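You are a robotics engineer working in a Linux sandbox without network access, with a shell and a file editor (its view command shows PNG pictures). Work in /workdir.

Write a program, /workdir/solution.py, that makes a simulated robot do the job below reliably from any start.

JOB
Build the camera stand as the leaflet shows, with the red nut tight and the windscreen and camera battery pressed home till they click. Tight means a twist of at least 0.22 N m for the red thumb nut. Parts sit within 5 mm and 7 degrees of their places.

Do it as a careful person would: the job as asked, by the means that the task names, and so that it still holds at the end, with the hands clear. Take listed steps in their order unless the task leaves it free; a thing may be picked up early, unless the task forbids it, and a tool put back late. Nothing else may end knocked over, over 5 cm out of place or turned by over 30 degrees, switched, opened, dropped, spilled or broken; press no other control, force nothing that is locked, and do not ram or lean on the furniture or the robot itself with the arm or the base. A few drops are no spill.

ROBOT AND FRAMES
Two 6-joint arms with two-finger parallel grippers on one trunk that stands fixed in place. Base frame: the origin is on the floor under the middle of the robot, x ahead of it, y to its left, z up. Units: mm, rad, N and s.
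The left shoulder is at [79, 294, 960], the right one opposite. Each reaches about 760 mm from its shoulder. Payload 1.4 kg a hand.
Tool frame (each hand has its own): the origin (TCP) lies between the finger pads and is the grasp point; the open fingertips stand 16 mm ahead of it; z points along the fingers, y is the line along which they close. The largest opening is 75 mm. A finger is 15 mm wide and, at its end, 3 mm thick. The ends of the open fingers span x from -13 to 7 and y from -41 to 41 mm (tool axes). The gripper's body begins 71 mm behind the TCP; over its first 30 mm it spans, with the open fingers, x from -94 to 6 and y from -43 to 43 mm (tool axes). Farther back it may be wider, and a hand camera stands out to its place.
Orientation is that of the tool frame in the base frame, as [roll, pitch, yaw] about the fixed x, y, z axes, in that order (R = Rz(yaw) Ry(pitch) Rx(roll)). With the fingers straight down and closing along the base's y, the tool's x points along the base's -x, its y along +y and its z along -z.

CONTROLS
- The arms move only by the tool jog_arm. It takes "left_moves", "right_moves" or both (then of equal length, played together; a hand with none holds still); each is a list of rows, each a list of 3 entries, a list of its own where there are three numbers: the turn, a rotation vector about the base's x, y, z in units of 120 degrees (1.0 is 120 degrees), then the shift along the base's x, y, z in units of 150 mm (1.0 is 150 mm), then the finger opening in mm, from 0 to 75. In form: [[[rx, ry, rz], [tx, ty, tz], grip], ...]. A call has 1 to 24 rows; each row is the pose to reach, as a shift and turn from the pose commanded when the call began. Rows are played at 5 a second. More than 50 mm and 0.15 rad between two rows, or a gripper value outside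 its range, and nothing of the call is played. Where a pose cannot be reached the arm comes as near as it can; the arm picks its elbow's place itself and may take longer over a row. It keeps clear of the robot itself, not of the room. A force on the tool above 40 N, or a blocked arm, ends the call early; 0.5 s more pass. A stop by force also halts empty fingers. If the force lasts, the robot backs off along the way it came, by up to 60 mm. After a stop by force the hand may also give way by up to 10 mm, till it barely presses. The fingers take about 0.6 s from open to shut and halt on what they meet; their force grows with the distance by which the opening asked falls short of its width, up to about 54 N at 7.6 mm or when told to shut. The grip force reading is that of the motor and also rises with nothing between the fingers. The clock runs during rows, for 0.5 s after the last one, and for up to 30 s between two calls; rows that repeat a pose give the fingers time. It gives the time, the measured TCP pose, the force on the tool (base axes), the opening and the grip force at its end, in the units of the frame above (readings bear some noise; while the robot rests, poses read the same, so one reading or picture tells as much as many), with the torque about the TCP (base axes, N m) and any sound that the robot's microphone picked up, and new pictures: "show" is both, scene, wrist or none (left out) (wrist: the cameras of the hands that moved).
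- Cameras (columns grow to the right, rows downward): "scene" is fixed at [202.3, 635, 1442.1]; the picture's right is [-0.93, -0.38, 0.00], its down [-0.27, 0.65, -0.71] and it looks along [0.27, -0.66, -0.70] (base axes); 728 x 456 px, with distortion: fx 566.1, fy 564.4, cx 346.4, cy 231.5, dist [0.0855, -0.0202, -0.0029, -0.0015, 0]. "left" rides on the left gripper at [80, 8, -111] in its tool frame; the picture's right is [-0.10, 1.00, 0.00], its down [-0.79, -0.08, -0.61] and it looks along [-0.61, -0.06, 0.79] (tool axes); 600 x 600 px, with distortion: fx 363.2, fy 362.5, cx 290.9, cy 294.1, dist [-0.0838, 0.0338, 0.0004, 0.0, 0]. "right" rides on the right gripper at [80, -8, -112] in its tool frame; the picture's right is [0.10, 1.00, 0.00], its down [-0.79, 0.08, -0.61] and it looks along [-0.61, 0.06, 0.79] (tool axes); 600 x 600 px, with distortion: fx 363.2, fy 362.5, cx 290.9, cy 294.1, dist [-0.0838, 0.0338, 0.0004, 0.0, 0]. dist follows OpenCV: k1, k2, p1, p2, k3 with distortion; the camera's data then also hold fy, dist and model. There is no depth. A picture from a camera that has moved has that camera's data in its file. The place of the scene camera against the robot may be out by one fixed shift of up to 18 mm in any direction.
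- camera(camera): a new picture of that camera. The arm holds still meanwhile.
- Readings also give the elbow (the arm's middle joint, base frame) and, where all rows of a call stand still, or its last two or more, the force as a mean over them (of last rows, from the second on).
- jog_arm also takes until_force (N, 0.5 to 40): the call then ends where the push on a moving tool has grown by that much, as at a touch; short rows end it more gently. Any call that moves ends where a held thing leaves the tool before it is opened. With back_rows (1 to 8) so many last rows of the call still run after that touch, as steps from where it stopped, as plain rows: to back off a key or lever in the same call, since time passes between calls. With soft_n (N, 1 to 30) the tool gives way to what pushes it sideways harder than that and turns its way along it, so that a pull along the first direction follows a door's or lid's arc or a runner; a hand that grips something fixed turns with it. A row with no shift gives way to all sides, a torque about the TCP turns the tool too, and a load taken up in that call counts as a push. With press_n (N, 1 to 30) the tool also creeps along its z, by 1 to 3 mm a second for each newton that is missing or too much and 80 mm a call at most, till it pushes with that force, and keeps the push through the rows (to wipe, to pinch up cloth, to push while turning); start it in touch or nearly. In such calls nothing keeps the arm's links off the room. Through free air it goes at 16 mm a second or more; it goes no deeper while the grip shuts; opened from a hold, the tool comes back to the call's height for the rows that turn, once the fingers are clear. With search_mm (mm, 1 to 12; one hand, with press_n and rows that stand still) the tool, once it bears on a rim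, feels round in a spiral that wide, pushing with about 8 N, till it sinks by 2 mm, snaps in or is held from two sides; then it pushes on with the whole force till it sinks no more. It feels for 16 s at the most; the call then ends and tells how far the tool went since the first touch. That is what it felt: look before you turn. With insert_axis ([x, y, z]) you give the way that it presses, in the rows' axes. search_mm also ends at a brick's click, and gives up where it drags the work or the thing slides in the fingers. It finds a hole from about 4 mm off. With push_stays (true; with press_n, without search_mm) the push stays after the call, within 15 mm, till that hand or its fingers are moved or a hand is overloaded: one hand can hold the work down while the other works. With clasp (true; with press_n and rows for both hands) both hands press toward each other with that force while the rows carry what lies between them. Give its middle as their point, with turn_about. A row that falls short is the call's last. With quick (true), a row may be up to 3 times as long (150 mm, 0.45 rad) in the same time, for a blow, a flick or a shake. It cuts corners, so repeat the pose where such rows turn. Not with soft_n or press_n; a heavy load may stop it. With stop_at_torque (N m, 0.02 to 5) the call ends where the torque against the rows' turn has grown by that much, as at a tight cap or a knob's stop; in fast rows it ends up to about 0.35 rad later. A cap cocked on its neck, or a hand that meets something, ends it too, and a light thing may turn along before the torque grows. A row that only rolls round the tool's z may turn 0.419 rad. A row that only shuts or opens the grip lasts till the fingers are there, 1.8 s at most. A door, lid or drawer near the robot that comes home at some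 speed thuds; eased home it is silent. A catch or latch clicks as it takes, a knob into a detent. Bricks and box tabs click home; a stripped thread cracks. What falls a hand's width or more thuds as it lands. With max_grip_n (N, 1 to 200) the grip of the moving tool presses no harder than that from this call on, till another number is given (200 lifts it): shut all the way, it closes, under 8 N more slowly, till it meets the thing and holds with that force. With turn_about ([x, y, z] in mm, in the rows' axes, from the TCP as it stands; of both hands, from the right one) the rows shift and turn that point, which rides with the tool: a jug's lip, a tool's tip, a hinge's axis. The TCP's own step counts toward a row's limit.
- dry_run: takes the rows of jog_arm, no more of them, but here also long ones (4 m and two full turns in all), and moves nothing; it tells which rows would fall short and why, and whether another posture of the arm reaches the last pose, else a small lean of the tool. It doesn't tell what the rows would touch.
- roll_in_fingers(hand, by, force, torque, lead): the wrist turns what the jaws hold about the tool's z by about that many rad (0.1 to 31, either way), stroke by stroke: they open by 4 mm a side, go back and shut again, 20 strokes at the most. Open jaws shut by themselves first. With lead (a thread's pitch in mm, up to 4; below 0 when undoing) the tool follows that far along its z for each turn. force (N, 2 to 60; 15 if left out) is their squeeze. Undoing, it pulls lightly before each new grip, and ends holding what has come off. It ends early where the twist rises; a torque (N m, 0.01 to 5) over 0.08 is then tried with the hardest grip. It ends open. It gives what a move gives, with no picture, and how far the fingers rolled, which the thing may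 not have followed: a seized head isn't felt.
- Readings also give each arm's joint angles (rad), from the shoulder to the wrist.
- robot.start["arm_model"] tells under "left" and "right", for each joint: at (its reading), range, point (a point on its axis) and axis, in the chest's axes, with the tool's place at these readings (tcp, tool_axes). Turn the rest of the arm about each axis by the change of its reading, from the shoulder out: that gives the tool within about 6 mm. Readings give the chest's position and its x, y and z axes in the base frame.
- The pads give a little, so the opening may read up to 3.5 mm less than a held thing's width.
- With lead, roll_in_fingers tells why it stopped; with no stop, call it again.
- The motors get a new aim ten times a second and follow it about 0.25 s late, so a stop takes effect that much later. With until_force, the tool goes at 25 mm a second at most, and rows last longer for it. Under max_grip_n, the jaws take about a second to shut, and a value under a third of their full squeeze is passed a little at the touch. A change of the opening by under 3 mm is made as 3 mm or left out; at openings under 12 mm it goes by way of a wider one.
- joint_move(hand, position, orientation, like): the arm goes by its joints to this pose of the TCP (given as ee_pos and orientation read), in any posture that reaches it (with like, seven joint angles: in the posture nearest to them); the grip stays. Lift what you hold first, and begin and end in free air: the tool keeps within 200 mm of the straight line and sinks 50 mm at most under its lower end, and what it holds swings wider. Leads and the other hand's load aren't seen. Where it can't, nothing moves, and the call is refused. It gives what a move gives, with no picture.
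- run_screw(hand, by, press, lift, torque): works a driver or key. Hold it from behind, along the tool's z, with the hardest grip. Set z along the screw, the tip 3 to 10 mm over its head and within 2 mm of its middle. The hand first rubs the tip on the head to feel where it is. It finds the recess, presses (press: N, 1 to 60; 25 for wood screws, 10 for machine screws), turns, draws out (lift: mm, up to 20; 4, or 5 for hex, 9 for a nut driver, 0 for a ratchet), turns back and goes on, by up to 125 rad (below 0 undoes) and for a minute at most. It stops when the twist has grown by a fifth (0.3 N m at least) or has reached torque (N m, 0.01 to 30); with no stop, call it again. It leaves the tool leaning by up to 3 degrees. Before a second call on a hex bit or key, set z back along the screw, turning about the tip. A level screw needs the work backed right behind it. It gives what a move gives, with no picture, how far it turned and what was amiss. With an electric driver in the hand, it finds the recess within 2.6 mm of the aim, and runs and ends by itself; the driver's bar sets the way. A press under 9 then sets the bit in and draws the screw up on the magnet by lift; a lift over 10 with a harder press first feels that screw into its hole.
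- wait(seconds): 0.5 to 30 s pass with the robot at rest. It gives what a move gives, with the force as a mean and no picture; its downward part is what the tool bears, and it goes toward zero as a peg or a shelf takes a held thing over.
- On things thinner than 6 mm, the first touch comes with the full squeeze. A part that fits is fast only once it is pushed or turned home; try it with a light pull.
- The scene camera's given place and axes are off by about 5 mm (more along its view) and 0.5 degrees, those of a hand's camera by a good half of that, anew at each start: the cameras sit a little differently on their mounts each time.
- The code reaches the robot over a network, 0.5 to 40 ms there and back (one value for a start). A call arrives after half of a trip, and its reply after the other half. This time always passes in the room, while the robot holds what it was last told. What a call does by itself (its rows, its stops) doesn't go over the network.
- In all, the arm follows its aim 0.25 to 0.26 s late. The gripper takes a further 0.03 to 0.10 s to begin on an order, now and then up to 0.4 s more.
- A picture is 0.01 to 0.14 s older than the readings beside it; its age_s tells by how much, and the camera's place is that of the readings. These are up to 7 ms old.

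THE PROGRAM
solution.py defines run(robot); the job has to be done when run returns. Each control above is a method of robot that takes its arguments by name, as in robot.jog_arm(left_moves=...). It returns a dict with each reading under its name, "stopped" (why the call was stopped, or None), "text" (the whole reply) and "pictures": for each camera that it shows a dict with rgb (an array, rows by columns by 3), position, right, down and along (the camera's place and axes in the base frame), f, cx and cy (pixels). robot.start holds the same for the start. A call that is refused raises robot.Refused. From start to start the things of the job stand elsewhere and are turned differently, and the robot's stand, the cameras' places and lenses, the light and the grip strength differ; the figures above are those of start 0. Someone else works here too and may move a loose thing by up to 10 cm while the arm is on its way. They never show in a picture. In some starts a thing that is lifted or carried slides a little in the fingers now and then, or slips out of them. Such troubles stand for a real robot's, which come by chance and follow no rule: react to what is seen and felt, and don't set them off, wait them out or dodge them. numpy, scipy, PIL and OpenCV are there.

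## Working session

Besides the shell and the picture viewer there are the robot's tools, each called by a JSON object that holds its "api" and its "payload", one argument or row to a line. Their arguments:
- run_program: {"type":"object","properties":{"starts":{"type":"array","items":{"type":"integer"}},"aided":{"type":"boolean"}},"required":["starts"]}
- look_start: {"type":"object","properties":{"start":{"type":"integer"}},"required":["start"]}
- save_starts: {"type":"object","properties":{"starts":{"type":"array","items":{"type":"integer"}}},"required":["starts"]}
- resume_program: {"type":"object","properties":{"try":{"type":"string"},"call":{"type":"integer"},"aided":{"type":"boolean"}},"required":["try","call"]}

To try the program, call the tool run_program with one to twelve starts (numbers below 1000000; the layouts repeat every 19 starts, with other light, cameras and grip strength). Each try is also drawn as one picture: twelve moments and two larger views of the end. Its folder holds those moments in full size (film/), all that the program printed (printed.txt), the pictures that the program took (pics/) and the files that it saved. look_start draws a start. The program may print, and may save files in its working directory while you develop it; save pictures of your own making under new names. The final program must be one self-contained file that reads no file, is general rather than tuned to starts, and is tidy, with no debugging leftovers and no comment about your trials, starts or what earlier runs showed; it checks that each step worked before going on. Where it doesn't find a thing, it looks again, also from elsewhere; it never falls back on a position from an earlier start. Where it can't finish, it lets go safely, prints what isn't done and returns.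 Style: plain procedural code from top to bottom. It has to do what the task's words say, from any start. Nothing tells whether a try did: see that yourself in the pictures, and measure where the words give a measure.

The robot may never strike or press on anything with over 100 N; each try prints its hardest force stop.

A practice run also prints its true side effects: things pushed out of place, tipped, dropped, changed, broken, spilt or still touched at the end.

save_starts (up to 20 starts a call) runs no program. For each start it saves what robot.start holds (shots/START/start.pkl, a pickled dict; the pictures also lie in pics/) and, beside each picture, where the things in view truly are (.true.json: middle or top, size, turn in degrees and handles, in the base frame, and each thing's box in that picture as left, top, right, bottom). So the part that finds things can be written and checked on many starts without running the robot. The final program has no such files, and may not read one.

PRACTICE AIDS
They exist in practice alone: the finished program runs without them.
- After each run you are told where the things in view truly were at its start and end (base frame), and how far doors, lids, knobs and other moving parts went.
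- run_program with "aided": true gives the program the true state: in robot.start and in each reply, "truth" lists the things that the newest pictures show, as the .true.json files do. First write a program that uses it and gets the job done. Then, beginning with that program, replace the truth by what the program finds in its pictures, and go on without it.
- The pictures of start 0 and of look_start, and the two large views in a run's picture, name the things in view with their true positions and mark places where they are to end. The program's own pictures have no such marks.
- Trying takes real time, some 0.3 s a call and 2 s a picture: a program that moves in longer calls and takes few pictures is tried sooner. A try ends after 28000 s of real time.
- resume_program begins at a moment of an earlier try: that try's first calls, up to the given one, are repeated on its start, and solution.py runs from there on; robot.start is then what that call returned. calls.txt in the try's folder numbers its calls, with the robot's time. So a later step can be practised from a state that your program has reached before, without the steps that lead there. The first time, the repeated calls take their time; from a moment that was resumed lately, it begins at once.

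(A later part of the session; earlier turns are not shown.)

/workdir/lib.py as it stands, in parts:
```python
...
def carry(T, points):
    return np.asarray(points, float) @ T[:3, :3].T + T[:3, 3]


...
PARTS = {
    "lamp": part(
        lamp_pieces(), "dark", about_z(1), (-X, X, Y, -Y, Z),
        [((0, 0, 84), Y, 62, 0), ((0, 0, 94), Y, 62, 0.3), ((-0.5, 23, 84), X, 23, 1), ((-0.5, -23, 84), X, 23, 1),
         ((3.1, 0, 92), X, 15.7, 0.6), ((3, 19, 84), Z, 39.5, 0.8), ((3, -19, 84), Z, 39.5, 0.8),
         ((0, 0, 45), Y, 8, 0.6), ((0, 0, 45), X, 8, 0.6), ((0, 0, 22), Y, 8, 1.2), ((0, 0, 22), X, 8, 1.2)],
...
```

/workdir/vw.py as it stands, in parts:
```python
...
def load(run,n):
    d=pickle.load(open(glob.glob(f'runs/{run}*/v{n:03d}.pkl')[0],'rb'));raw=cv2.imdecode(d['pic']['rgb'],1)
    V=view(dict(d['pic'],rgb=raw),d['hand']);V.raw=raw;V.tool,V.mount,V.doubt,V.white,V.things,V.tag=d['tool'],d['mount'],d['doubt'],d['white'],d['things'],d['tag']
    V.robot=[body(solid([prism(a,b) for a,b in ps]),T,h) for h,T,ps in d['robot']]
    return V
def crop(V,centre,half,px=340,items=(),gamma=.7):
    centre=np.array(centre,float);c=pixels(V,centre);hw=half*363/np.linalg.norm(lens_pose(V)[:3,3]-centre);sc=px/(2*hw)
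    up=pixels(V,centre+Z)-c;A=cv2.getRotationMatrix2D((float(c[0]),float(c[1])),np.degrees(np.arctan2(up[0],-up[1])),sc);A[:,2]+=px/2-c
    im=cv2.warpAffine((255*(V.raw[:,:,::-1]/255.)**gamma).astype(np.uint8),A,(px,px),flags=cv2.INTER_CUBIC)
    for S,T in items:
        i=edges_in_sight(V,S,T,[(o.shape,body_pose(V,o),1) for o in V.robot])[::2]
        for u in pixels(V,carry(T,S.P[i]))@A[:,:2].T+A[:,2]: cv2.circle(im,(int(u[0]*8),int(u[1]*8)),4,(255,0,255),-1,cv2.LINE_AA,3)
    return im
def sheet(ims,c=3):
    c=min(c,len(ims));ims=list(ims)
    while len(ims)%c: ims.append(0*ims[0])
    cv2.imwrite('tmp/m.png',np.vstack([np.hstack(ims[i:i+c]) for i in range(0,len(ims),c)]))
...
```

View /workdir/m.png

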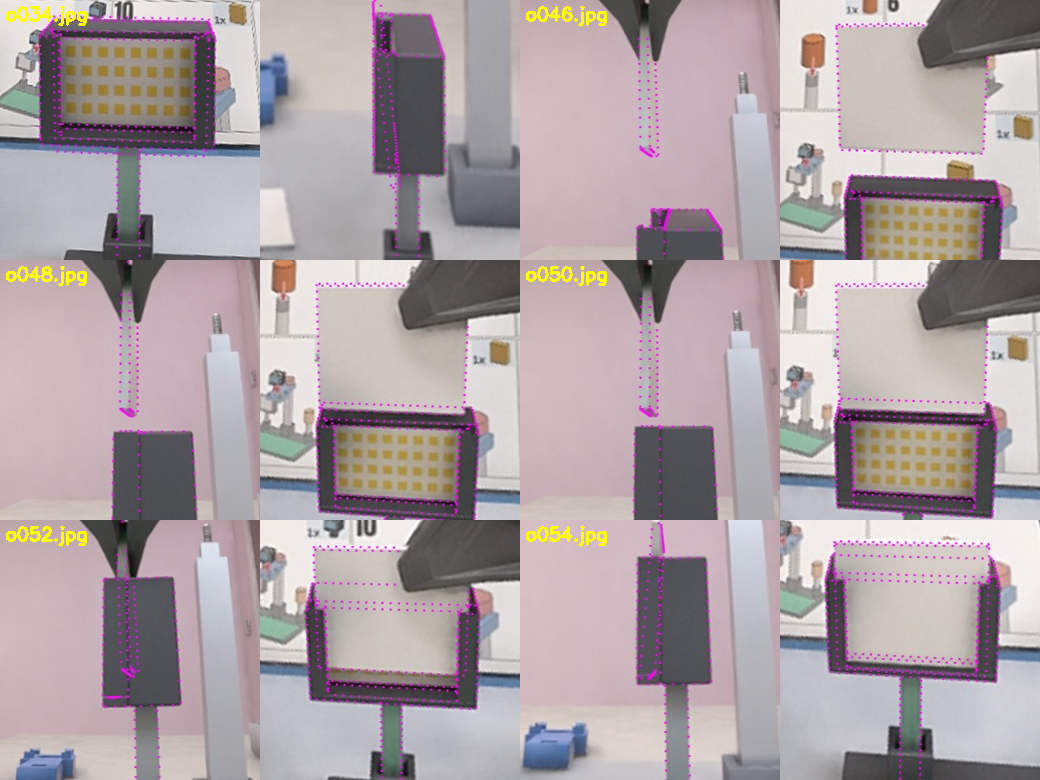

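{"api": "run_program", "payload": {
  "starts": [240,241,242,243,244,245,246,247,248,249,250,253]
}}

```text
start 240: the program ran to its end; ended at 209 s after 89 calls; force stops 0; side effects: none; picture: runs/060_start240/film.png
truly, at the start (base frame, mm): silver post middle [503.0, 225.0, 839.0], turned -90.0 degrees; blue camera arm middle [398.0, 335.0, 755.0], turned 9.0 degrees; black camera middle [246.0, -10.0, 774.0], turned -141.0 degrees; small lamp middle [508.0, -55.0, 776.0], turned -30.0 degrees; white diffuser middle [428.0, -205.0, 770.0], turned -90.0 degrees; silver microphone middle [518.0, -220.0, 789.0], turned -90.0 degrees; red thumb nut middle [279.0, 202.0, 756.0], turned 75.0 degrees; yellow camera battery middle [263.0, -133.0, 751.0], turned -70.0 degrees; orange windscreen middle [226.0, -71.0, 757.0], turned -137.0 degrees; stand plate middle [398.0, 50.0, 767.0], turned -90.0 degrees; grey kit board middle [408.0, 50.0, 755.0], turned -90.0 degrees; stand leaflet middle [698.0, 11.0, 873.0], turned -88.0 degrees
truly, at the end (base frame, mm): silver post middle [503.0, 225.0, 839.0], turned -90.0 degrees; blue camera arm middle [398.0, 335.0, 755.0], turned 9.0 degrees; black camera middle [246.0, -10.0, 774.0], turned -141.0 degrees; small lamp middle [459.0, 126.0, 805.0], turned -90.0 degrees; white diffuser middle [453.0, 126.0, 845.0], turned -90.0 degrees; silver microphone middle [518.0, -220.0, 789.0], turned -90.0 degrees; red thumb nut middle [279.0, 202.0, 756.0], turned 75.0 degrees; orange windscreen middle [226.0, -71.0, 757.0], turned -137.0 degrees; stand plate middle [398.0, 50.0, 767.0], turned -90.0 degrees; grey kit board middle [408.0, 50.0, 755.0], turned -90.0 degrees; stand leaflet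 middle [698.0, 11.0, 873.0], turned -88.0 degrees; grey tray middle [688.0, 425.0, 760.0], turned -90.0 degrees

start 241: the program ran to its end; ended at 204 s after 86 calls; force stops 0; side effects: none; picture: runs/060_start241/film.png
truly, at the start (base frame, mm): silver post middle [603.0, 125.0, 839.0], turned -90.0 degrees; blue camera arm middle [464.0, 147.0, 755.0], turned -103.0 degrees; black camera middle [354.0, -7.0, 774.0], turned -121.0 degrees; small lamp middle [567.0, -206.0, 756.0], turned -175.0 degrees; white diffuser middle [528.0, -305.0, 770.0], turned -90.0 degrees; silver microphone middle [618.0, -320.0, 789.0], turned -90.0 degrees; red thumb nut middle [330.0, -142.0, 754.0], turned 84.0 degrees; yellow camera battery middle [448.0, -375.0, 748.0], turned 73.0 degrees; orange windscreen middle [468.0, -191.0, 759.0], turned -13.0 degrees; stand plate middle [498.0, -50.0, 767.0], turned -90.0 degrees; grey kit board middle [508.0, -50.0, 755.0], turned -90.0 degrees
truly, at the end (base frame, mm): silver post middle [603.0, 125.0, 839.0], turned -90.0 degrees; blue camera arm middle [464.0, 147.0, 755.0], turned -103.0 degrees; black camera middle [354.0, -7.0, 774.0], turned -121.0 degrees; small lamp middle [559.0, 26.0, 805.0], turned -90.0 degrees; white diffuser middle [552.0, 26.0, 845.0], turned -90.0 degrees; silver microphone middle [618.0, -320.0, 789.0], turned -90.0 degrees; red thumb nut middle [330.0, -142.0, 754.0], turned 84.0 degrees; yellow camera battery middle [448.0, -376.0, 748.0], turned 73.0 degrees; orange windscreen middle [468.0, -191.0, 759.0], turned -13.0 degrees; stand plate middle [498.0, -50.0, 767.0], turned -90.0 degrees; grey kit board middle [508.0, -50.0, 755.0], turned -90.0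 degrees; stand leaflet middle [801.0, -93.0, 873.0], turned -89.0 degrees; grey tray middle [788.0, 325.0, 760.0], turned -90.0 degrees; yellow cloth middle [796.0, 346.0, 763.0], its own corners [[817.0, 235.0, 745.0], [827.0, 349.0, 745.0], [717.0, 422.0, 745.0], [851.0, 314.0, 745.0]], 21% lying open

start 242: the program ran to its end; ended at 226 s after 96 calls; force stops 0; side effects: none; picture: runs/060_start242/film.png
truly, at the start (base frame, mm): silver post middle [603.0, 275.0, 839.0], turned -90.0 degrees; blue camera arm middle [523.0, 285.0, 755.0], turned -179.0 degrees; black camera middle [364.0, 96.0, 774.0], turned -60.0 degrees; small lamp middle [564.0, -78.0, 757.0], turned -155.0 degrees; white diffuser middle [528.0, -155.0, 770.0], turned -90.0 degrees; silver microphone middle [618.0, -170.0, 789.0], turned -90.0 degrees; red thumb nut middle [345.0, 242.0, 756.0], turned 16.0 degrees; yellow camera battery middle [419.0, -192.0, 751.0], turned 81.0 degrees; orange windscreen middle [368.0, 170.0, 759.0], turned 129.0 degrees; stand plate middle [498.0, 100.0, 767.0], turned -90.0 degrees; grey kit board middle [508.0, 100.0, 755.0], turned -90.0 degrees
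truly, at the end (base frame, mm): silver post middle [603.0, 275.0, 839.0], turned -90.0 degrees; blue camera arm middle [523.0, 285.0, 755.0], turned -179.0 degrees; black camera middle [364.0, 96.0, 774.0], turned -60.0 degrees; small lamp middle [559.0, 176.0, 805.0], turned -90.0 degrees; white diffuser middle [552.0, 177.0, 845.0], turned -91.0 degrees; silver microphone middle [618.0, -170.0, 789.0], turned -90.0 degrees; red thumb nut middle [345.0, 242.0, 756.0], turned 16.0 degrees; yellow camera battery middle [419.0, -192.0, 751.0], turned 81.0 degrees; orange windscreen middle [368.0, 170.0, 759.0], turned 129.0 degrees; stand plate middle [498.0, 100.0, 767.0], turned -90.0 degrees; grey kit board middle [508.0, 100.0, 755.0], turned -90.0 degrees; stand leaflet middle [798.0, -30.0, 873.0], turned -88.0 degrees; grey tray middle [788.0, 475.0, 760.0], turned -90.0 degrees

start 243: the program ran to its end; ended at 220 s after 91 calls; force stops 0; side effects: none; picture: runs/060_start243/film.png
truly, at the start (base frame, mm): silver post middle [553.0, 225.0, 839.0], turned -90.0 degrees; blue camera arm middle [547.0, 338.0, 755.0], turned -91.0 degrees; black camera middle [358.0, -115.0, 776.0], turned -90.0 degrees; small lamp middle [589.0, -63.0, 757.0], turned -123.0 degrees; white diffuser middle [478.0, -205.0, 770.0], turned -90.0 degrees; silver microphone middle [568.0, -220.0, 789.0], turned -90.0 degrees; red thumb nut middle [453.0, 203.0, 756.0], turned 37.0 degrees; yellow camera battery middle [358.0, -306.0, 746.0], turned -145.0 degrees; orange windscreen middle [303.0, -38.0, 759.0], turned -49.0 degrees; stand plate middle [448.0, 50.0, 767.0], turned -90.0 degrees; grey kit board middle [458.0, 50.0, 755.0], turned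 -90.0 degrees
truly, at the end (base frame, mm): silver post middle [553.0, 225.0, 839.0], turned -90.0 degrees; blue camera arm middle [547.0, 338.0, 755.0], turned -91.0 degrees; black camera middle [358.0, -115.0, 776.0], turned -90.0 degrees; small lamp middle [509.0, 126.0, 805.0], turned -90.0 degrees; white diffuser middle [503.0, 126.0, 845.0], turned -90.0 degrees; red thumb nut middle [453.0, 203.0, 756.0], turned 37.0 degrees; yellow camera battery middle [358.0, -306.0, 746.0], turned -145.0 degrees; orange windscreen middle [303.0, -38.0, 759.0], turned -49.0 degrees; stand plate middle [448.0, 50.0, 767.0], turned -90.0 degrees; grey kit board middle [458.0, 50.0, 755.0], turned -90.0 degrees; stand leaflet middle [748.0, 26.0, 873.0], turned -88.0 degrees; grey tray middle [738.0, 425.0, 760.0], turned -90.0 degrees; yellow cloth middle [746.0, 446.0, 763.0], its own corners [[767.0, 335.0, 745.0], [777.0, 449.0, 745.0], [667.0, 522.0, 745.0], [801.0, 414.0, 745.0]], 21% lying open

start 244: the program ran to its end; ended at 317 s after 108 calls; force stops 0; side effects: none; picture: runs/060_start244/film.png
truly, at the start (base frame, mm): silver post middle [553.0, 175.0, 839.0], turned -90.0 degrees; blue camera arm middle [547.0, 284.0, 755.0], turned 97.0 degrees; black camera middle [292.0, 21.0, 774.0], turned -178.0 degrees; small lamp middle [581.0, -177.0, 757.0], turned -176.0 degrees; white diffuser middle [478.0, -255.0, 770.0], turned -90.0 degrees; silver microphone middle [568.0, -270.0, 789.0], turned -90.0 degrees; red thumb nut middle [417.0, 138.0, 756.0], turned -88.0 degrees; yellow camera battery middle [426.0, -234.0, 751.0], turned -35.0 degrees; orange windscreen middle [401.0, -142.0, 759.0], turned -19.0 degrees
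truly, at the end (base frame, mm): silver post middle [553.0, 175.0, 839.0], turned -90.0 degrees; blue camera arm middle [547.0, 284.0, 755.0], turned 97.0 degrees; black camera middle [292.0, 21.0, 774.0], turned -178.0 degrees; small lamp middle [509.0, 76.0, 805.0], turned -90.0 degrees; white diffuser middle [502.0, 76.0, 845.0], turned -90.0 degrees; silver microphone middle [568.0, -270.0, 789.0], turned -90.0 degrees; red thumb nut middle [417.0, 138.0, 756.0], turned -88.0 degrees; yellow camera battery middle [426.0, -234.0, 751.0], turned -35.0 degrees; orange windscreen middle [401.0, -142.0, 759.0], turned -19.0 degrees; stand plate middle [448.0, 0.0, 767.0], turned -90.0 degrees; grey kit board middle [458.0, 0.0, 755.0], turned -90.0 degrees; stand leaflet middle [746.0, 9.0, 873.0], turned -89.0 degrees; grey tray middle [738.0, 375.0, 760.0], turned -90.0 degrees; yellow cloth middle [746.0, 397.0, 763.0], its own corners [[767.0, 285.0, 745.0], [777.0, 400.0, 745.0], [667.0, 472.0, 745.0], [801.0, 364.0, 745.0]], 21% lying open

start 245: the program ran to its end; ended at 213 s after 96 calls; force stops 0; side effects: none; picture: runs/060_start245/film.png
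truly, at the start (base frame, mm): silver post middle [553.0, 125.0, 839.0], turned -90.0 degrees; blue camera arm middle [497.0, 185.0, 755.0], turned 0.0 degrees; black camera middle [289.0, 42.0, 774.0], turned 11.0 degrees; small lamp middle [578.0, -230.0, 757.0], turned 177.0 degrees; white diffuser middle [478.0, -305.0, 770.0], turned -90.0 degrees; silver microphone middle [568.0, -320.0, 789.0], turned -90.0 degrees; red thumb nut middle [302.0, 101.0, 756.0], turned -36.0 degrees; yellow camera battery middle [565.0, -387.0, 746.0], turned 90.0 degrees; orange windscreen middle [459.0, -222.0, 759.0], turned 148.0 degrees
truly, at the end (base frame, mm): silver post middle [553.0, 125.0, 839.0], turned -90.0 degrees; blue camera arm middle [497.0, 185.0, 755.0], turned 1.0 degrees; black camera middle [289.0, 42.0, 774.0], turned 11.0 degrees; small lamp middle [509.0, 26.0, 805.0], turned -90.0 degrees; white diffuser middle [503.0, 26.0, 845.0], turned -90.0 degrees; silver microphone middle [568.0, -320.0, 789.0], turned -90.0 degrees; red thumb nut middle [302.0, 101.0, 756.0], turned -36.0 degrees; yellow camera battery middle [565.0, -387.0, 746.0], turned 90.0 degrees; orange windscreen middle [459.0, -222.0, 759.0], turned 148.0 degrees; stand plate middle [448.0, -50.0, 767.0], turned -90.0 degrees; grey kit board middle [458.0, -50.0, 755.0], turned -90.0 degrees; stand leaflet middle [750.0, -108.0, 873.0], turned -92.0 degrees; grey tray middle [738.0, 325.0, 760.0], turned -90.0 degrees; yellow cloth middle [746.0, 346.0, 763.0], its own corners [[767.0, 235.0, 745.0], [777.0, 349.0, 745.0], [667.0, 422.0, 745.0], [801.0, 314.0, 745.0]], 21% lying open

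start 246: the program ran to its end; ended at 304 s after 144 calls; force stops 0; side effects: none; picture: runs/060_start246/film.png
truly, at the start (base frame, mm): silver post middle [603.0, 175.0, 839.0], turned -90.0 degrees; blue camera arm middle [504.0, 239.0, 755.0], turned 155.0 degrees; black camera middle [372.0, -71.0, 774.0], turned -18.0 degrees; small lamp middle [638.0, 65.0, 757.0], turned -23.0 degrees; white diffuser middle [528.0, -255.0, 770.0], turned -90.0 degrees; silver microphone middle [618.0, -270.0, 789.0], turned -90.0 degrees; red thumb nut middle [542.0, 138.0, 756.0], turned -102.0 degrees; yellow camera battery middle [478.0, -209.0, 751.0], turned 34.0 degrees; orange windscreen middle [361.0, -173.0, 759.0], turned 150.0 degrees
truly, at the end (base frame, mm): silver post middle [603.0, 175.0, 839.0], turned -90.0 degrees; blue camera arm middle [504.0, 239.0, 755.0], turned 155.0 degrees; black camera middle [372.0, -71.0, 774.0], turned -18.0 degrees; small lamp middle [559.0, 76.0, 805.0], turned -89.0 degrees; white diffuser middle [553.0, 76.0, 845.0], turned -90.0 degrees; silver microphone middle [618.0, -270.0, 789.0], turned -90.0 degrees; red thumb nut middle [542.0, 138.0, 756.0], turned -102.0 degrees; yellow camera battery middle [478.0, -209.0, 751.0], turned 34.0 degrees; orange windscreen middle [361.0, -173.0, 759.0], turned 150.0 degrees; stand plate middle [498.0, 0.0, 767.0], turned -90.0 degrees; grey kit board middle [508.0, 0.0, 755.0], turned -90.0 degrees; stand leaflet middle [799.0, -31.0, 873.0], turned -88.0 degrees; grey tray middle [788.0, 375.0, 760.0], turned -90.0 degrees; yellow cloth middle [796.0, 397.0, 763.0], its own corners [[817.0, 285.0, 745.0], [827.0, 400.0, 745.0], [717.0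, 472.0, 745.0], [851.0, 364.0, 745.0]], 21% lying open
[105] the diffuser slid in the fingers instead of entering its seat

start 247: the program ran to its end; ended at 275 s after 112 calls; force stops 0; side effects: none; picture: runs/060_start247/film.png
truly, at the start (base frame, mm): silver post middle [603.0, 175.0, 839.0], turned -90.0 degrees; blue camera arm middle [506.0, 303.0, 755.0], turned -9.0 degrees; black camera middle [357.0, 54.0, 774.0], turned 93.0 degrees; small lamp middle [638.0, -52.0, 757.0], turned 3.0 degrees; white diffuser middle [528.0, -255.0, 770.0], turned -90.0 degrees; silver microphone middle [618.0, -270.0, 789.0], turned -90.0 degrees; red thumb nut middle [419.0, 189.0, 756.0], turned -26.0 degrees; yellow camera battery middle [570.0, -352.0, 746.0], turned -163.0 degrees; orange windscreen middle [337.0, -110.0, 760.0], turned -77.0 degrees; stand plate middle [498.0, 0.0, 767.0], turned -90.0 degrees; grey kit board middle [508.0, 0.0, 755.0], turned -90.0 degrees
truly, at the end (base frame, mm): silver post middle [603.0, 175.0, 839.0], turned -90.0 degrees; blue camera arm middle [506.0, 303.0, 755.0], turned -9.0 degrees; black camera middle [357.0, 54.0, 774.0], turned 93.0 degrees; small lamp middle [559.0, 76.0, 805.0], turned -90.0 degrees; white diffuser middle [553.0, 76.0, 845.0], turned -90.0 degrees; red thumb nut middle [419.0, 189.0, 756.0], turned -26.0 degrees; yellow camera battery middle [570.0, -352.0, 746.0], turned -163.0 degrees; orange windscreen middle [337.0, -110.0, 760.0], turned -77.0 degrees; stand plate middle [498.0, 0.0, 767.0], turned -90.0 degrees; grey kit board middle [508.0, 0.0, 755.0], turned -90.0 degrees; stand leaflet middle [799.0, -30.0, 873.0], turned -91.0 degrees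; grey tray middle [788.0, 375.0, 760.0], turned -90.0 degrees; yellow cloth middle [796.0, 397.0, 763.0], its own corners [[817.0, 285.0, 745.0], [827.0, 400.0, 745.0], [717.0, 472.0, 745.0], [851.0, 364.0, 745.0]], 21% lying open
[19] the lamp is not where it was

start 248: the program ran to its end; ended at 231 s after 95 calls; force stops 0; side effects: none; picture: runs/060_start248/film.png
truly, at the start (base frame, mm): silver post middle [553.0, 175.0, 839.0], turned -90.0 degrees; blue camera arm middle [508.0, 363.0, 753.0], turned -172.0 degrees; black camera middle [395.0, -182.0, 775.0], turned -6.0 degrees; small lamp middle [587.0, -120.0, 757.0], turned 35.0 degrees; white diffuser middle [478.0, -255.0, 770.0], turned -90.0 degrees; silver microphone middle [568.0, -270.0, 789.0], turned -90.0 degrees; red thumb nut middle [304.0, 15.0, 756.0], turned 109.0 degrees; yellow camera battery middle [455.0, -325.0, 748.0], turned -77.0 degrees; orange windscreen middle [314.0, -86.0, 759.0], turned -120.0 degrees; stand plate middle [448.0, 0.0, 767.0], turned -90.0 degrees; grey kit board middle [458.0, 0.0, 755.0], turned -90.0 degrees; stand leaflet middle [738.0, 0.0, 873.0], turned -90.0 degrees
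truly, at the end (base frame, mm): silver post middle [553.0, 175.0, 839.0], turned -90.0 degrees; blue camera arm middle [508.0, 363.0, 753.0], turned -172.0 degrees; black camera middle [395.0, -181.0, 775.0], turned -4.0 degrees; small lamp middle [509.0, 76.0, 805.0], turned -89.0 degrees; white diffuser middle [503.0, 76.0, 845.0], turned -89.0 degrees; silver microphone middle [568.0, -270.0, 789.0], turned -90.0 degrees; red thumb nut middle [304.0, 15.0, 756.0], turned 109.0 degrees; yellow camera battery middle [455.0, -325.0, 748.0], turned -77.0 degrees; orange windscreen middle [314.0, -86.0, 759.0], turned -120.0 degrees; stand plate middle [448.0, 0.0, 767.0], turned -90.0 degrees; grey kit board middle [458.0, 0.0, 755.0], turned -90.0 degrees; stand leaflet middle [738.0, 0.0, 873.0], turned -90.0 degrees; grey tray middle [738.0, 375.0, 760.0], turned -90.0 degrees; yellow cloth middle [746.0, 396.0, 763.0], its own corners [[767.0, 285.0, 745.0], [777.0, 399.0, 745.0], [667.0, 472.0, 745.0], [801.0, 364.0, 745.0]], 21% lying open

start 249: the program ran to its end; ended at 350 s after 109 calls; force stops 0; side effects: none; picture: runs/060_start249/film.png
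truly, at the start (base frame, mm): silver post middle [603.0, 275.0, 839.0], turned -90.0 degrees; blue camera arm middle [578.0, 376.0, 755.0], turned -173.0 degrees; black camera middle [363.0, -56.0, 774.0], turned -101.0 degrees; small lamp middle [635.0, -12.0, 757.0], turned -26.0 degrees; white diffuser middle [528.0, -155.0, 770.0], turned -90.0 degrees; silver microphone middle [618.0, -170.0, 789.0], turned -90.0 degrees; red thumb nut middle [357.0, 239.0, 756.0], turned -43.0 degrees; yellow camera battery middle [498.0, -289.0, 746.0], turned 54.0 degrees; orange windscreen middle [364.0, 110.0, 759.0], turned 1.0 degrees; stand plate middle [498.0, 100.0, 767.0], turned -90.0 degrees; grey kit board middle [508.0, 100.0, 755.0], turned -90.0 degrees
truly, at the end (base frame, mm): silver post middle [603.0, 275.0, 839.0], turned -90.0 degrees; blue camera arm middle [578.0, 376.0, 755.0], turned -173.0 degrees; black camera middle [363.0, -56.0, 774.0], turned -101.0 degrees; small lamp middle [559.0, 176.0, 805.0], turned -90.0 degrees; white diffuser middle [553.0, 176.0, 845.0], turned -90.0 degrees; silver microphone middle [618.0, -170.0, 789.0], turned -90.0 degrees; red thumb nut middle [357.0, 239.0, 756.0], turned -43.0 degrees; yellow camera battery middle [498.0, -289.0, 746.0], turned 54.0 degrees; orange windscreen middle [364.0, 110.0, 759.0], turned 1.0 degrees; stand plate middle [498.0, 100.0, 767.0], turned -90.0 degrees; grey kit board middle [508.0, 100.0, 755.0], turned -90.0 degrees; stand leaflet middle [800.0, 61.0, 873.0], turned -88.0 degrees; grey tray middle [788.0, 475.0, 760.0], turned -90.0 degrees; yellow cloth middle [796.0, 496.0, 763.0], its own corners [[817.0, 385.0, 745.0], [827.0, 499.0, 745.0], [717.0, 572.0, 745.0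], [851.0, 464.0, 745.0]], 21% lying open
[100] the diffuser does not sit in its place

start 250: the program ran to its end; ended at 284 s after 118 calls; force stops 0; side effects: none; picture: runs/060_start250/film.png
truly, at the start (base frame, mm): silver post middle [553.0, 275.0, 839.0], turned -90.0 degrees; blue camera arm middle [398.0, 380.0, 755.0], turned 92.0 degrees; black camera middle [392.0, -80.0, 775.0], turned 61.0 degrees; small lamp middle [569.0, 120.0, 757.0], turned 150.0 degrees; white diffuser middle [478.0, -155.0, 770.0], turned -90.0 degrees; silver microphone middle [568.0, -170.0, 789.0], turned -90.0 degrees; red thumb nut middle [427.0, 247.0, 756.0], turned 136.0 degrees; yellow camera battery middle [562.0, -276.0, 746.0], turned 118.0 degrees; orange windscreen middle [293.0, 59.0, 759.0], turned -147.0 degrees; stand plate middle [448.0, 100.0, 767.0], turned -90.0 degrees; grey kit board middle [458.0, 100.0, 755.0], turned -90.0 degrees
truly, at the end (base frame, mm): silver post middle [553.0, 275.0, 839.0], turned -90.0 degrees; blue camera arm middle [398.0, 380.0, 755.0], turned 92.0 degrees; black camera middle [392.0, -80.0, 775.0], turned 62.0 degrees; small lamp middle [509.0, 176.0, 805.0], turned -88.0 degrees; white diffuser middle [503.0, 176.0, 845.0], turned -88.0 degrees; silver microphone middle [568.0, -170.0, 789.0], turned -90.0 degrees; red thumb nut middle [427.0, 247.0, 756.0], turned 136.0 degrees; yellow camera battery middle [562.0, -276.0, 746.0], turned 118.0 degrees; orange windscreen middle [293.0, 59.0, 759.0], turned -147.0 degrees; stand plate middle [448.0, 100.0, 767.0], turned -90.0 degrees; grey kit board middle [458.0, 100.0, 755.0], turned -90.0 degrees; stand leaflet middle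 [751.0, 95.0, 873.0], turned -91.0 degrees; grey tray middle [738.0, 475.0, 760.0], turned -90.0 degrees; yellow cloth middle [746.0, 496.0, 763.0], its own corners [[767.0, 385.0, 745.0], [777.0, 499.0, 745.0], [667.0, 572.0, 745.0], [801.0, 464.0, 745.0]], 21% lying open

start 253: the program ran to its end; ended at 235 s after 100 calls; force stops 0; side effects: none; picture: runs/060_start253/film.png
truly, at the start (base frame, mm): silver post middle [553.0, 275.0, 839.0], turned -90.0 degrees; blue camera arm middle [408.0, 429.0, 754.0], turned -172.0 degrees; black camera middle [291.0, 38.0, 774.0], turned -161.0 degrees; small lamp middle [594.0, 152.0, 757.0], turned -13.0 degrees; white diffuser middle [478.0, -155.0, 770.0], turned -90.0 degrees; silver microphone middle [568.0, -170.0, 789.0], turned -90.0 degrees; red thumb nut middle [300.0, 191.0, 756.0], turned -31.0 degrees; yellow camera battery middle [369.0, -220.0, 749.0], turned 46.0 degrees; orange windscreen middle [299.0, 104.0, 759.0], turned 86.0 degrees; stand plate middle [448.0, 100.0, 767.0], turned -90.0 degrees; grey kit board middle [458.0, 100.0, 755.0], turned -90.0 degrees; stand leaflet middle [738.0, 100.0, 873.0], turned -90.0 degrees
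truly, at the end (base frame, mm): silver post middle [553.0, 275.0, 839.0], turned -90.0 degrees; blue camera arm middle [408.0, 429.0, 754.0], turned -172.0 degrees; black camera middle [291.0, 38.0, 774.0], turned -161.0 degrees; small lamp middle [509.0, 176.0, 805.0], turned -90.0 degrees; white diffuser middle [502.0, 176.0, 845.0], turned -90.0 degrees; silver microphone middle [568.0, -170.0, 789.0], turned -90.0 degrees; red thumb nut middle [300.0, 191.0, 756.0], turned -31.0 degrees; yellow camera battery middle [369.0, -220.0, 749.0], turned 46.0 degrees; orange windscreen middle [299.0, 104.0, 759.0], turned 86.0 degrees; stand plate middle [448.0, 100.0, 767.0], turned -90.0 degrees; grey kit board middle [458.0, 100.0, 755.0], turned -90.0 degrees; stand leaflet middle [738.0, 100.0, 873.0], turned -90.0 degrees; grey tray middle [738.0, 475.0, 760.0], turned -90.0 degrees
```

```bash
cd /workdir && for d in runs/060_*/; do echo "== $(basename $d)"; sed -n '/put_in diffuser/,/DONE diffuser/p' $d/log.txt | grep -E "put_in|misfit|TROUBLE|DONE|sink| o[0-9]+ .*lamp" | sed -E 's/^\[[0-9]+ [0-9]+s\] //; s/(o[0-9]+) .* lamp ([0-9.]+).*diffuser/\1 \2/; s/ F \[.*//; s/misfit/ ->/; s/put_in diffuser p.*tilt/tilt/; s/TROUBLE.*Trouble/TROUBLE/' | awk '{ if ($0 ~ /^ ->/) printf " %s", $0; else printf "\n%s", $0 }'; echo; done | grep -v '^$'
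```

```text
== 060_start240
tilt44 az90
o026 0.87 0.87/300 (0.2 0.1 -0.5|0.1 -0.1 -0.2)  -> 42 (1.8 1.3 -12.7|1.8 -0.2 -0.6)
o028 0.86 0.89/300 (0.2 -0.0 -0.4|0.0 -0.1 -0.0)  -> 42 (0.3 0.3 -2.2|0.4 -0.3 0.5)
sink 4 reached 11.9 (0.2 0.5 12.0|-0.3 0.1 -0.5)
o030 0.85 0.90/151 (0.2 -0.2 -0.1|0.8 0.1 0.3)  -> 0 (-1.6 0.4 -11.9|0.8 -0.5 1.4)
o032 0.86 0.94/161 (-0.3 0.1 -0.4|0.5 1.6 1.2)
DONE diffuser offset 1.7 mm 2.2 deg
== 060_start241
tilt41 az-2
o024 0.85 0.94/307 (-0.0 -0.1 0.0|-0.2 0.1 -0.1)  -> 42 (0.4 -3.1 -17.2|-0.6 -4.6 -0.8)
o026 0.86 0.92/279 (0.2 -0.0 -0.2|-0.1 -0.2 -0.1)  -> 42 (0.7 0.8 -0.7|0.3 -0.1 0.1)
o028 0.86 0.91/279 (0.2 -0.0 -0.2|-0.0 -0.2 -0.0)  -> 42 (-0.3 0.1 1.0|0.1 0.7 0.2)
sink 5 reached 13.0 (0.2 0.4 12.9|0.2 -1.0 -0.2)
o030 0.87 0.97/179 (0.1 0.0 -0.2|0.2 -0.1 0.1)  -> 0 (-1.7 -0.7 -13.7|-0.1 2.0 0.7)
o032 0.88 0.78/193 (-2.2 -0.0 -0.3|0.1 4.7 0.6)
DONE diffuser offset 0.3 mm 5.5 deg
== 060_start242
tilt52 az-1
o026 0.84 0.83/234 (-0.6 0.0 0.4|0.1 1.1 0.0)  -> 42 (2.9 -0.1 -14.9|0.1 -6.9 -0.8)
o028 0.85 0.94/232 (0.1 0.0 -0.2|0.1 -0.1 0.1)  -> 42 (0.2 -0.0 0.4|-0.1 0.5 -0.2)
sink 3 reached 10.2 (-0.3 1.1 10.1|0.1 -0.6 0.3)
o030 0.86 0.85/120 (-0.2 0.1 0.1|0.3 0.6 0.0)  -> 0 (-2.2 -0.6 -11.0|0.6 -0.8 -0.3)
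o032 0.82 0.95/196 (-0.3 -0.0 -0.0|-0.0 0.6 -0.2)
DONE diffuser offset 1.6 mm 1.9 deg
== 060_start243
tilt61 az89
o024 0.87 0.82/293 (-0.1 0.0 -0.7|0.0 0.4 -0.2)  -> 42 (2.0 1.4 -12.1|2.5 0.5 -0.1)
o026 0.83 0.79/295 (0.1 0.1 -0.8|-0.4 -0.6 -0.1)  -> 42 (0.5 -0.5 -2.3|-1.1 0.3 -0.4)
sink 4 reached 9.6 (0.2 -0.5 9.6|1.0 -0.2 0.3)
o028 0.84 0.95/128 (0.2 -0.2 -0.4|0.6 -0.0 -0.0)  -> 0 (-2.3 0.3 -9.3|-1.7 1.0 0.1)
o030 0.86 0.56/162 (-0.8 -0.6 -1.1|-0.8 2.8 0.9)
DONE diffuser offset 0.8 mm 2.8 deg
== 060_start244
tilt44 az-0
o030 0.82 0.92/274 (-0.1 0.0 0.1|0.0 0.1 -0.0)  -> 42 (1.7 -0.1 -13.5|0.7 -0.4 -0.4)
o032 0.80 0.93/269 (-0.1 0.0 0.1|0.0 0.2 0.0)  -> 42 (-0.2 -0.3 -1.7|-0.0 0.4 0.3)
sink 4 reached 12.6 (0.0 0.3 12.5|0.2 -0.7 -0.4)
o034 0.84 0.98/172 (-0.0 0.0 0.0|0.1 0.1 0.1)  -> 0 (-1.3 -0.6 -13.3|-0.4 1.4 1.1)
o036 0.90 0.82/191 (-0.4 -0.1 0.1|-0.1 1.0 -0.0)
DONE diffuser offset 0.4 mm 6.2 deg
== 060_start245
tilt53 az-1
o026 0.86 0.92/242 (0.1 -0.0 -0.2|-0.1 -0.2 -0.1)  -> 42 (5.0 -1.2 -15.8|0.5 -4.7 0.1)
o028 0.84 0.89/237 (0.4 -0.0 -0.5|-0.0 -0.6 -0.0)  -> 42 (-0.9 0.8 -1.6|0.3 -1.1 0.6)
o030 0.85 0.88/234 (0.7 -0.1 -0.8|-0.2 -1.6 -0.1)  -> 42 (-0.2 -0.3 -0.2|-0.4 -0.0 -0.0)
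sink 3 reached 8.8 (-0.1 -0.3 8.8|0.2 0.0 0.1)
o032 0.83 0.88/118 (0.2 -0.0 -0.3|-0.0 -0.5 0.0)  -> 0 (-2.5 -0.0 -9.5|-0.3 0.6 0.0)
o034 0.86 0.98/164 (-0.2 0.0 -0.1|0.0 0.5 -0.1)
DONE diffuser offset 0.9 mm 1.8 deg
== 060_start246
tilt54 az-0
o026 0.82 0.82/234 (-0.2 0.2 0.1|0.3 0.5 0.0)  -> 42 (3.9 0.2 -11.3|0.5 -5.7 0.7)
o028 0.80 0.75/226 (-0.4 -0.0 0.1|0.0 0.9 -0.0)  -> 42 (0.2 0.2 -2.9|-0.1 -2.2 0.8)
o030 0.80 0.74/224 (-1.8 0.0 1.3|0.0 3.6 -0.0)  -> 42 (0.2 -0.3 -1.2|0.2 -4.1 0.6)
o032 0.78 0.85/223 (0.6 0.1 -0.5|0.4 -1.1 0.1)  -> 42 (-1.9 -0.1 2.3|-0.2 4.9 0.9)
o034 0.81 0.75/227 (-1.5 0.0 1.5|-0.0 2.9 -0.1)  -> 42 (-1.3 -0.8 0.6|-0.2 5.5 -0.4)
o036 0.79 0.86/228 (-1.1 -0.1 1.1|-0.4 2.1 -0.3)  -> 42 (2.0 -0.7 -1.8|0.1 -3.3 -1.5)
o038 0.79 0.79/224 (-0.2 0.2 -0.1|0.4 0.5 -0.0)  -> 42 (0.2 -0.0 1.8|-0.3 -3.3 0.8)
sink 3 reached 12.3 (2.3 -0.1 12.9|0.3 3.3 -0.7)
o040 0.83 0.72/167 (0.1 -0.1 0.0|-0.4 -0.4 -0.1)  -> 0 (6.5 -0.4 -14.2|-0.3 -18.1 -0.1)
TROUBLE('the diffuser slid in the fingers instead of entering its seat')
tilt73 az1
o043 0.77 0.79/221 (-3.4 0.0 2.2|0.3 7.6 0.1)  -> 42 (-2.4 -0.3 -13.5|-0.0 1.8 -0.2)
o045 0.82 0.79/216 (-4.8 0.1 3.8|0.4 10.8 0.1)  -> 42 (0.8 -0.9 -0.7|0.0 -0.1 0.4)
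o047 0.82 0.81/216 (-1.4 -0.0 0.9|-0.2 3.2 -0.1)  -> 42 (-0.4 -0.2 -1.0|-0.2 5.9 -0.2)
o049 0.79 0.75/223 (-0.9 -0.0 0.6|0.2 1.9 0.2)  -> 42 (-0.7 -1.2 -1.2|-0.2 -2.8 0.5)
o051 0.81 0.81/222 (-1.2 -0.1 0.7|0.2 2.7 0.2)  -> 42 (0.3 0.2 0.3|-0.3 -1.9 0.1)
sink 6 reached 12.5 (3.4 -1.2 14.5|0.6 1.7 -0.3)
o053 0.88 0.82/190 (0.1 -0.1 0.0|-0.4 -0.4 -0.2)  -> 0 (4.7 0.7 -14.8|0.4 -12.1 -0.3)
o055 0.79 0.89/253 (0.6 -3.2 -0.1|-0.0 -0.4 -1.5)
DONE diffuser offset 0.8 mm 7.1 deg
== 060_start247
tilt53 az-1
o029 0.88 0.90/229 (-0.1 0.1 0.0|0.3 0.2 0.1)  -> 42 (3.9 -0.2 -17.7|0.6 -6.0 2.0)
o031 0.88 0.91/229 (0.1 0.1 -0.0|0.2 -0.3 0.0)  -> 42 (1.0 0.6 -0.8|0.2 -3.4 0.8)
o033 0.86 0.87/223 (-0.3 -0.2 -0.1|-0.5 0.7 -0.1)  -> 42 (-2.8 -1.1 -1.3|-0.4 4.8 -1.1)
o035 0.89 0.86/226 (0.1 -0.0 -0.2|-0.0 -0.2 -0.1)  -> 42 (0.6 0.3 -1.1|0.2 -2.2 0.1)
sink 3 reached 12.9 (2.1 -0.0 13.3|0.1 1.9 -0.2)
o037 0.88 0.87/122 (0.5 0.1 -0.4|0.4 -0.8 0.2)  -> 0 (-2.5 0.4 -13.1|-0.6 -0.1 0.6)
o039 0.83 0.94/233 (-0.4 -0.1 -0.4|0.2 2.7 1.8)
DONE diffuser offset 2.2 mm 1.1 deg
== 060_start248
tilt55 az-0
o026 0.83 0.81/243 (-0.3 0.1 0.3|0.3 0.5 0.1)  -> 42 (3.7 -2.4 -13.5|0.4 -5.8 2.0)
o028 0.78 0.83/238 (0.4 0.0 -0.6|-0.1 -0.6 -0.2)  -> 42 (-0.9 0.2 -0.0|0.1 0.2 1.0)
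o030 0.79 0.79/232 (0.1 0.0 -0.5|-0.1 -0.1 -0.3)  -> 42 (0.2 -0.1 -0.7|0.1 -1.4 0.7)
sink 3 reached 13.3 (1.1 0.5 13.6|-0.1 1.3 -0.5)
o032 0.83 0.78/126 (-0.3 -0.2 0.1|-0.4 0.6 -0.1)  -> 0 (-2.5 -0.4 -12.8|-0.6 1.6 1.2)
o034 0.81 0.94/196 (-0.2 -0.0 -0.0|-0.0 0.4 -0.1)
DONE diffuser offset 1.0 mm 1.9 deg
== 060_start249
tilt52 az-0
o028 0.84 0.90/214 (-0.7 -0.0 0.6|0.0 1.6 0.1)  -> 42 (5.7 -3.0 -15.6|-0.0 -6.8 -1.3)
o030 0.84 0.95/208 (0.2 -0.1 -0.3|-0.2 -0.1 -0.1)  -> 42 (-0.4 0.3 0.0|0.0 0.3 -0.2)
sink 3 reached 11.7 (0.5 -0.9 11.6|0.0 -0.4 0.2)
o032 0.85 0.77/145 (-0.9 0.1 0.4|0.0 2.1 -0.3)  -> 0 (4.5 0.9 -12.3|0.6 -9.9 -0.7)
o034 0.93 0.85/287 (0.2 -0.1 -0.1|0.4 -0.4 0.3)
TROUBLE('the diffuser does not sit in its place')
DONE diffuser offset 2.6 mm 6.1 deg
== 060_start250
tilt38 az-86
o030 0.83 0.90/249 (0.2 -0.0 -0.3|-0.3 0.1 -0.0)  -> 42 (0.9 -2.1 -11.5|-6.3 -0.7 -1.4)
o032 0.81 0.89/264 (0.4 -0.1 -0.6|-0.0 0.1 0.2)  -> 42 (0.4 0.9 -2.0|0.2 -0.0 0.4)
o034 0.80 0.92/262 (0.1 -0.0 -0.4|-0.0 0.1 0.1)  -> 42 (-0.3 0.7 -0.3|0.1 0.5 0.8)
sink 9 reached 10.9 (-0.5 -0.7 11.2|0.1 0.1 -0.8)
o036 0.79 0.94/129 (0.6 0.2 0.1|-0.7 -0.2 -0.0)  -> 0 (-0.5 2.0 -10.4|0.6 1.7 2.0)
o038 0.83 0.95/164 (0.5 -0.1 -0.1|0.0 -0.6 0.0)
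DONE diffuser offset 2.0 mm 1.6 deg
== 060_start253
tilt49 az1
o026 0.88 0.95/231 (-0.3 -0.0 0.3|0.0 0.6 0.0)  -> 42 (4.2 -0.9 -9.9|-0.8 -7.8 -0.7)
o028 0.89 0.90/228 (0.2 0.0 -0.4|0.0 -0.1 0.0)  -> 42 (-0.3 1.1 -0.9|0.4 -0.5 -0.0)
o030 0.86 0.94/228 (0.1 0.1 -0.2|0.1 -0.1 -0.0)  -> 42 (-0.7 -0.7 -0.5|0.2 0.5 -0.1)
sink 3 reached 8.9 (0.2 0.6 8.8|-0.2 -0.5 -0.1)
o032 0.90 0.77/111 (-1.3 -0.1 0.7|-0.1 3.2 0.3)  -> 0 (-2.4 -0.1 -9.3|0.4 3.1 -0.4)
o034 0.89 0.98/181 (-0.4 -0.0 -0.0|-0.0 0.8 0.1)
DONE diffuser offset 1.0 mm 2.3 deg
```

```bash
cd /workdir && for s in 246 247; do sed -n '/put_in diffuser/,/DONE diffuser/p' runs/060_start$s/log.txt | grep -E "home_in|>" | cut -c1-200; done; python - <<'EOF'
from vw import *
ims=[]
for run,ns in (('060_start246',(26,28,30,32,34,36,38,40,43,45,47,51,53)),('060_start249',(30,32))):
    for n in ns:
        V=load(run,n);T=V.things['diffuser'][2];L=V.things['lamp'][2]
        im=crop(V,carry(L,[-7,0,118]),48,300,[(PARTS['diffuser'],T)]);cv2.putText(im,f'{run[-3:]}:{n}',(5,20),0,0.6,(0,255,255),2);ims.append(im)
sheet(ims,5)
EOF
```

```text
[80 206s] home_in 3 (0.7 0.5 -2.0|0.2 -0.1 0.0)
[84 213s] home_in 2 (-0.4 -0.0 -0.9|0.0 -0.1 0.1)
[87 217s] home_in 1 (0.3 0.0 1.9|0.1 -0.4 0.0)
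[91 223s] home_in 2 (0.2 0.1 1.6|0.0 0.1 0.1)
[95 229s] home_in 2 (0.5 -0.4 -0.7|-0.0 0.2 -0.0)
[98 232s] home_in 1 (-0.5 -0.0 1.6|-0.2 -0.3 -0.2)
[117 264s] home_in 3 (0.4 -0.1 -0.1|-0.0 0.3 -0.1)
[121 271s] home_in 2 (-0.0 0.1 -1.1|-0.1 0.1 0.1)
[125 278s] home_in 2 (0.3 -0.5 -0.4|-0.1 0.2 -0.1)
[130 286s] home_in 3 (0.3 -0.1 0.1|-0.0 -0.1 0.1)
[93 252s] home_in 2 (-0.3 0.2 -1.5|-0.1 -0.4 0.3)
[96 255s] home_in 1 (-0.1 -0.6 -0.4|0.1 -0.1 -0.2)
[101 264s] home_in 3 (-0.4 0.8 -0.7|0.2 0.1 0.1)
```

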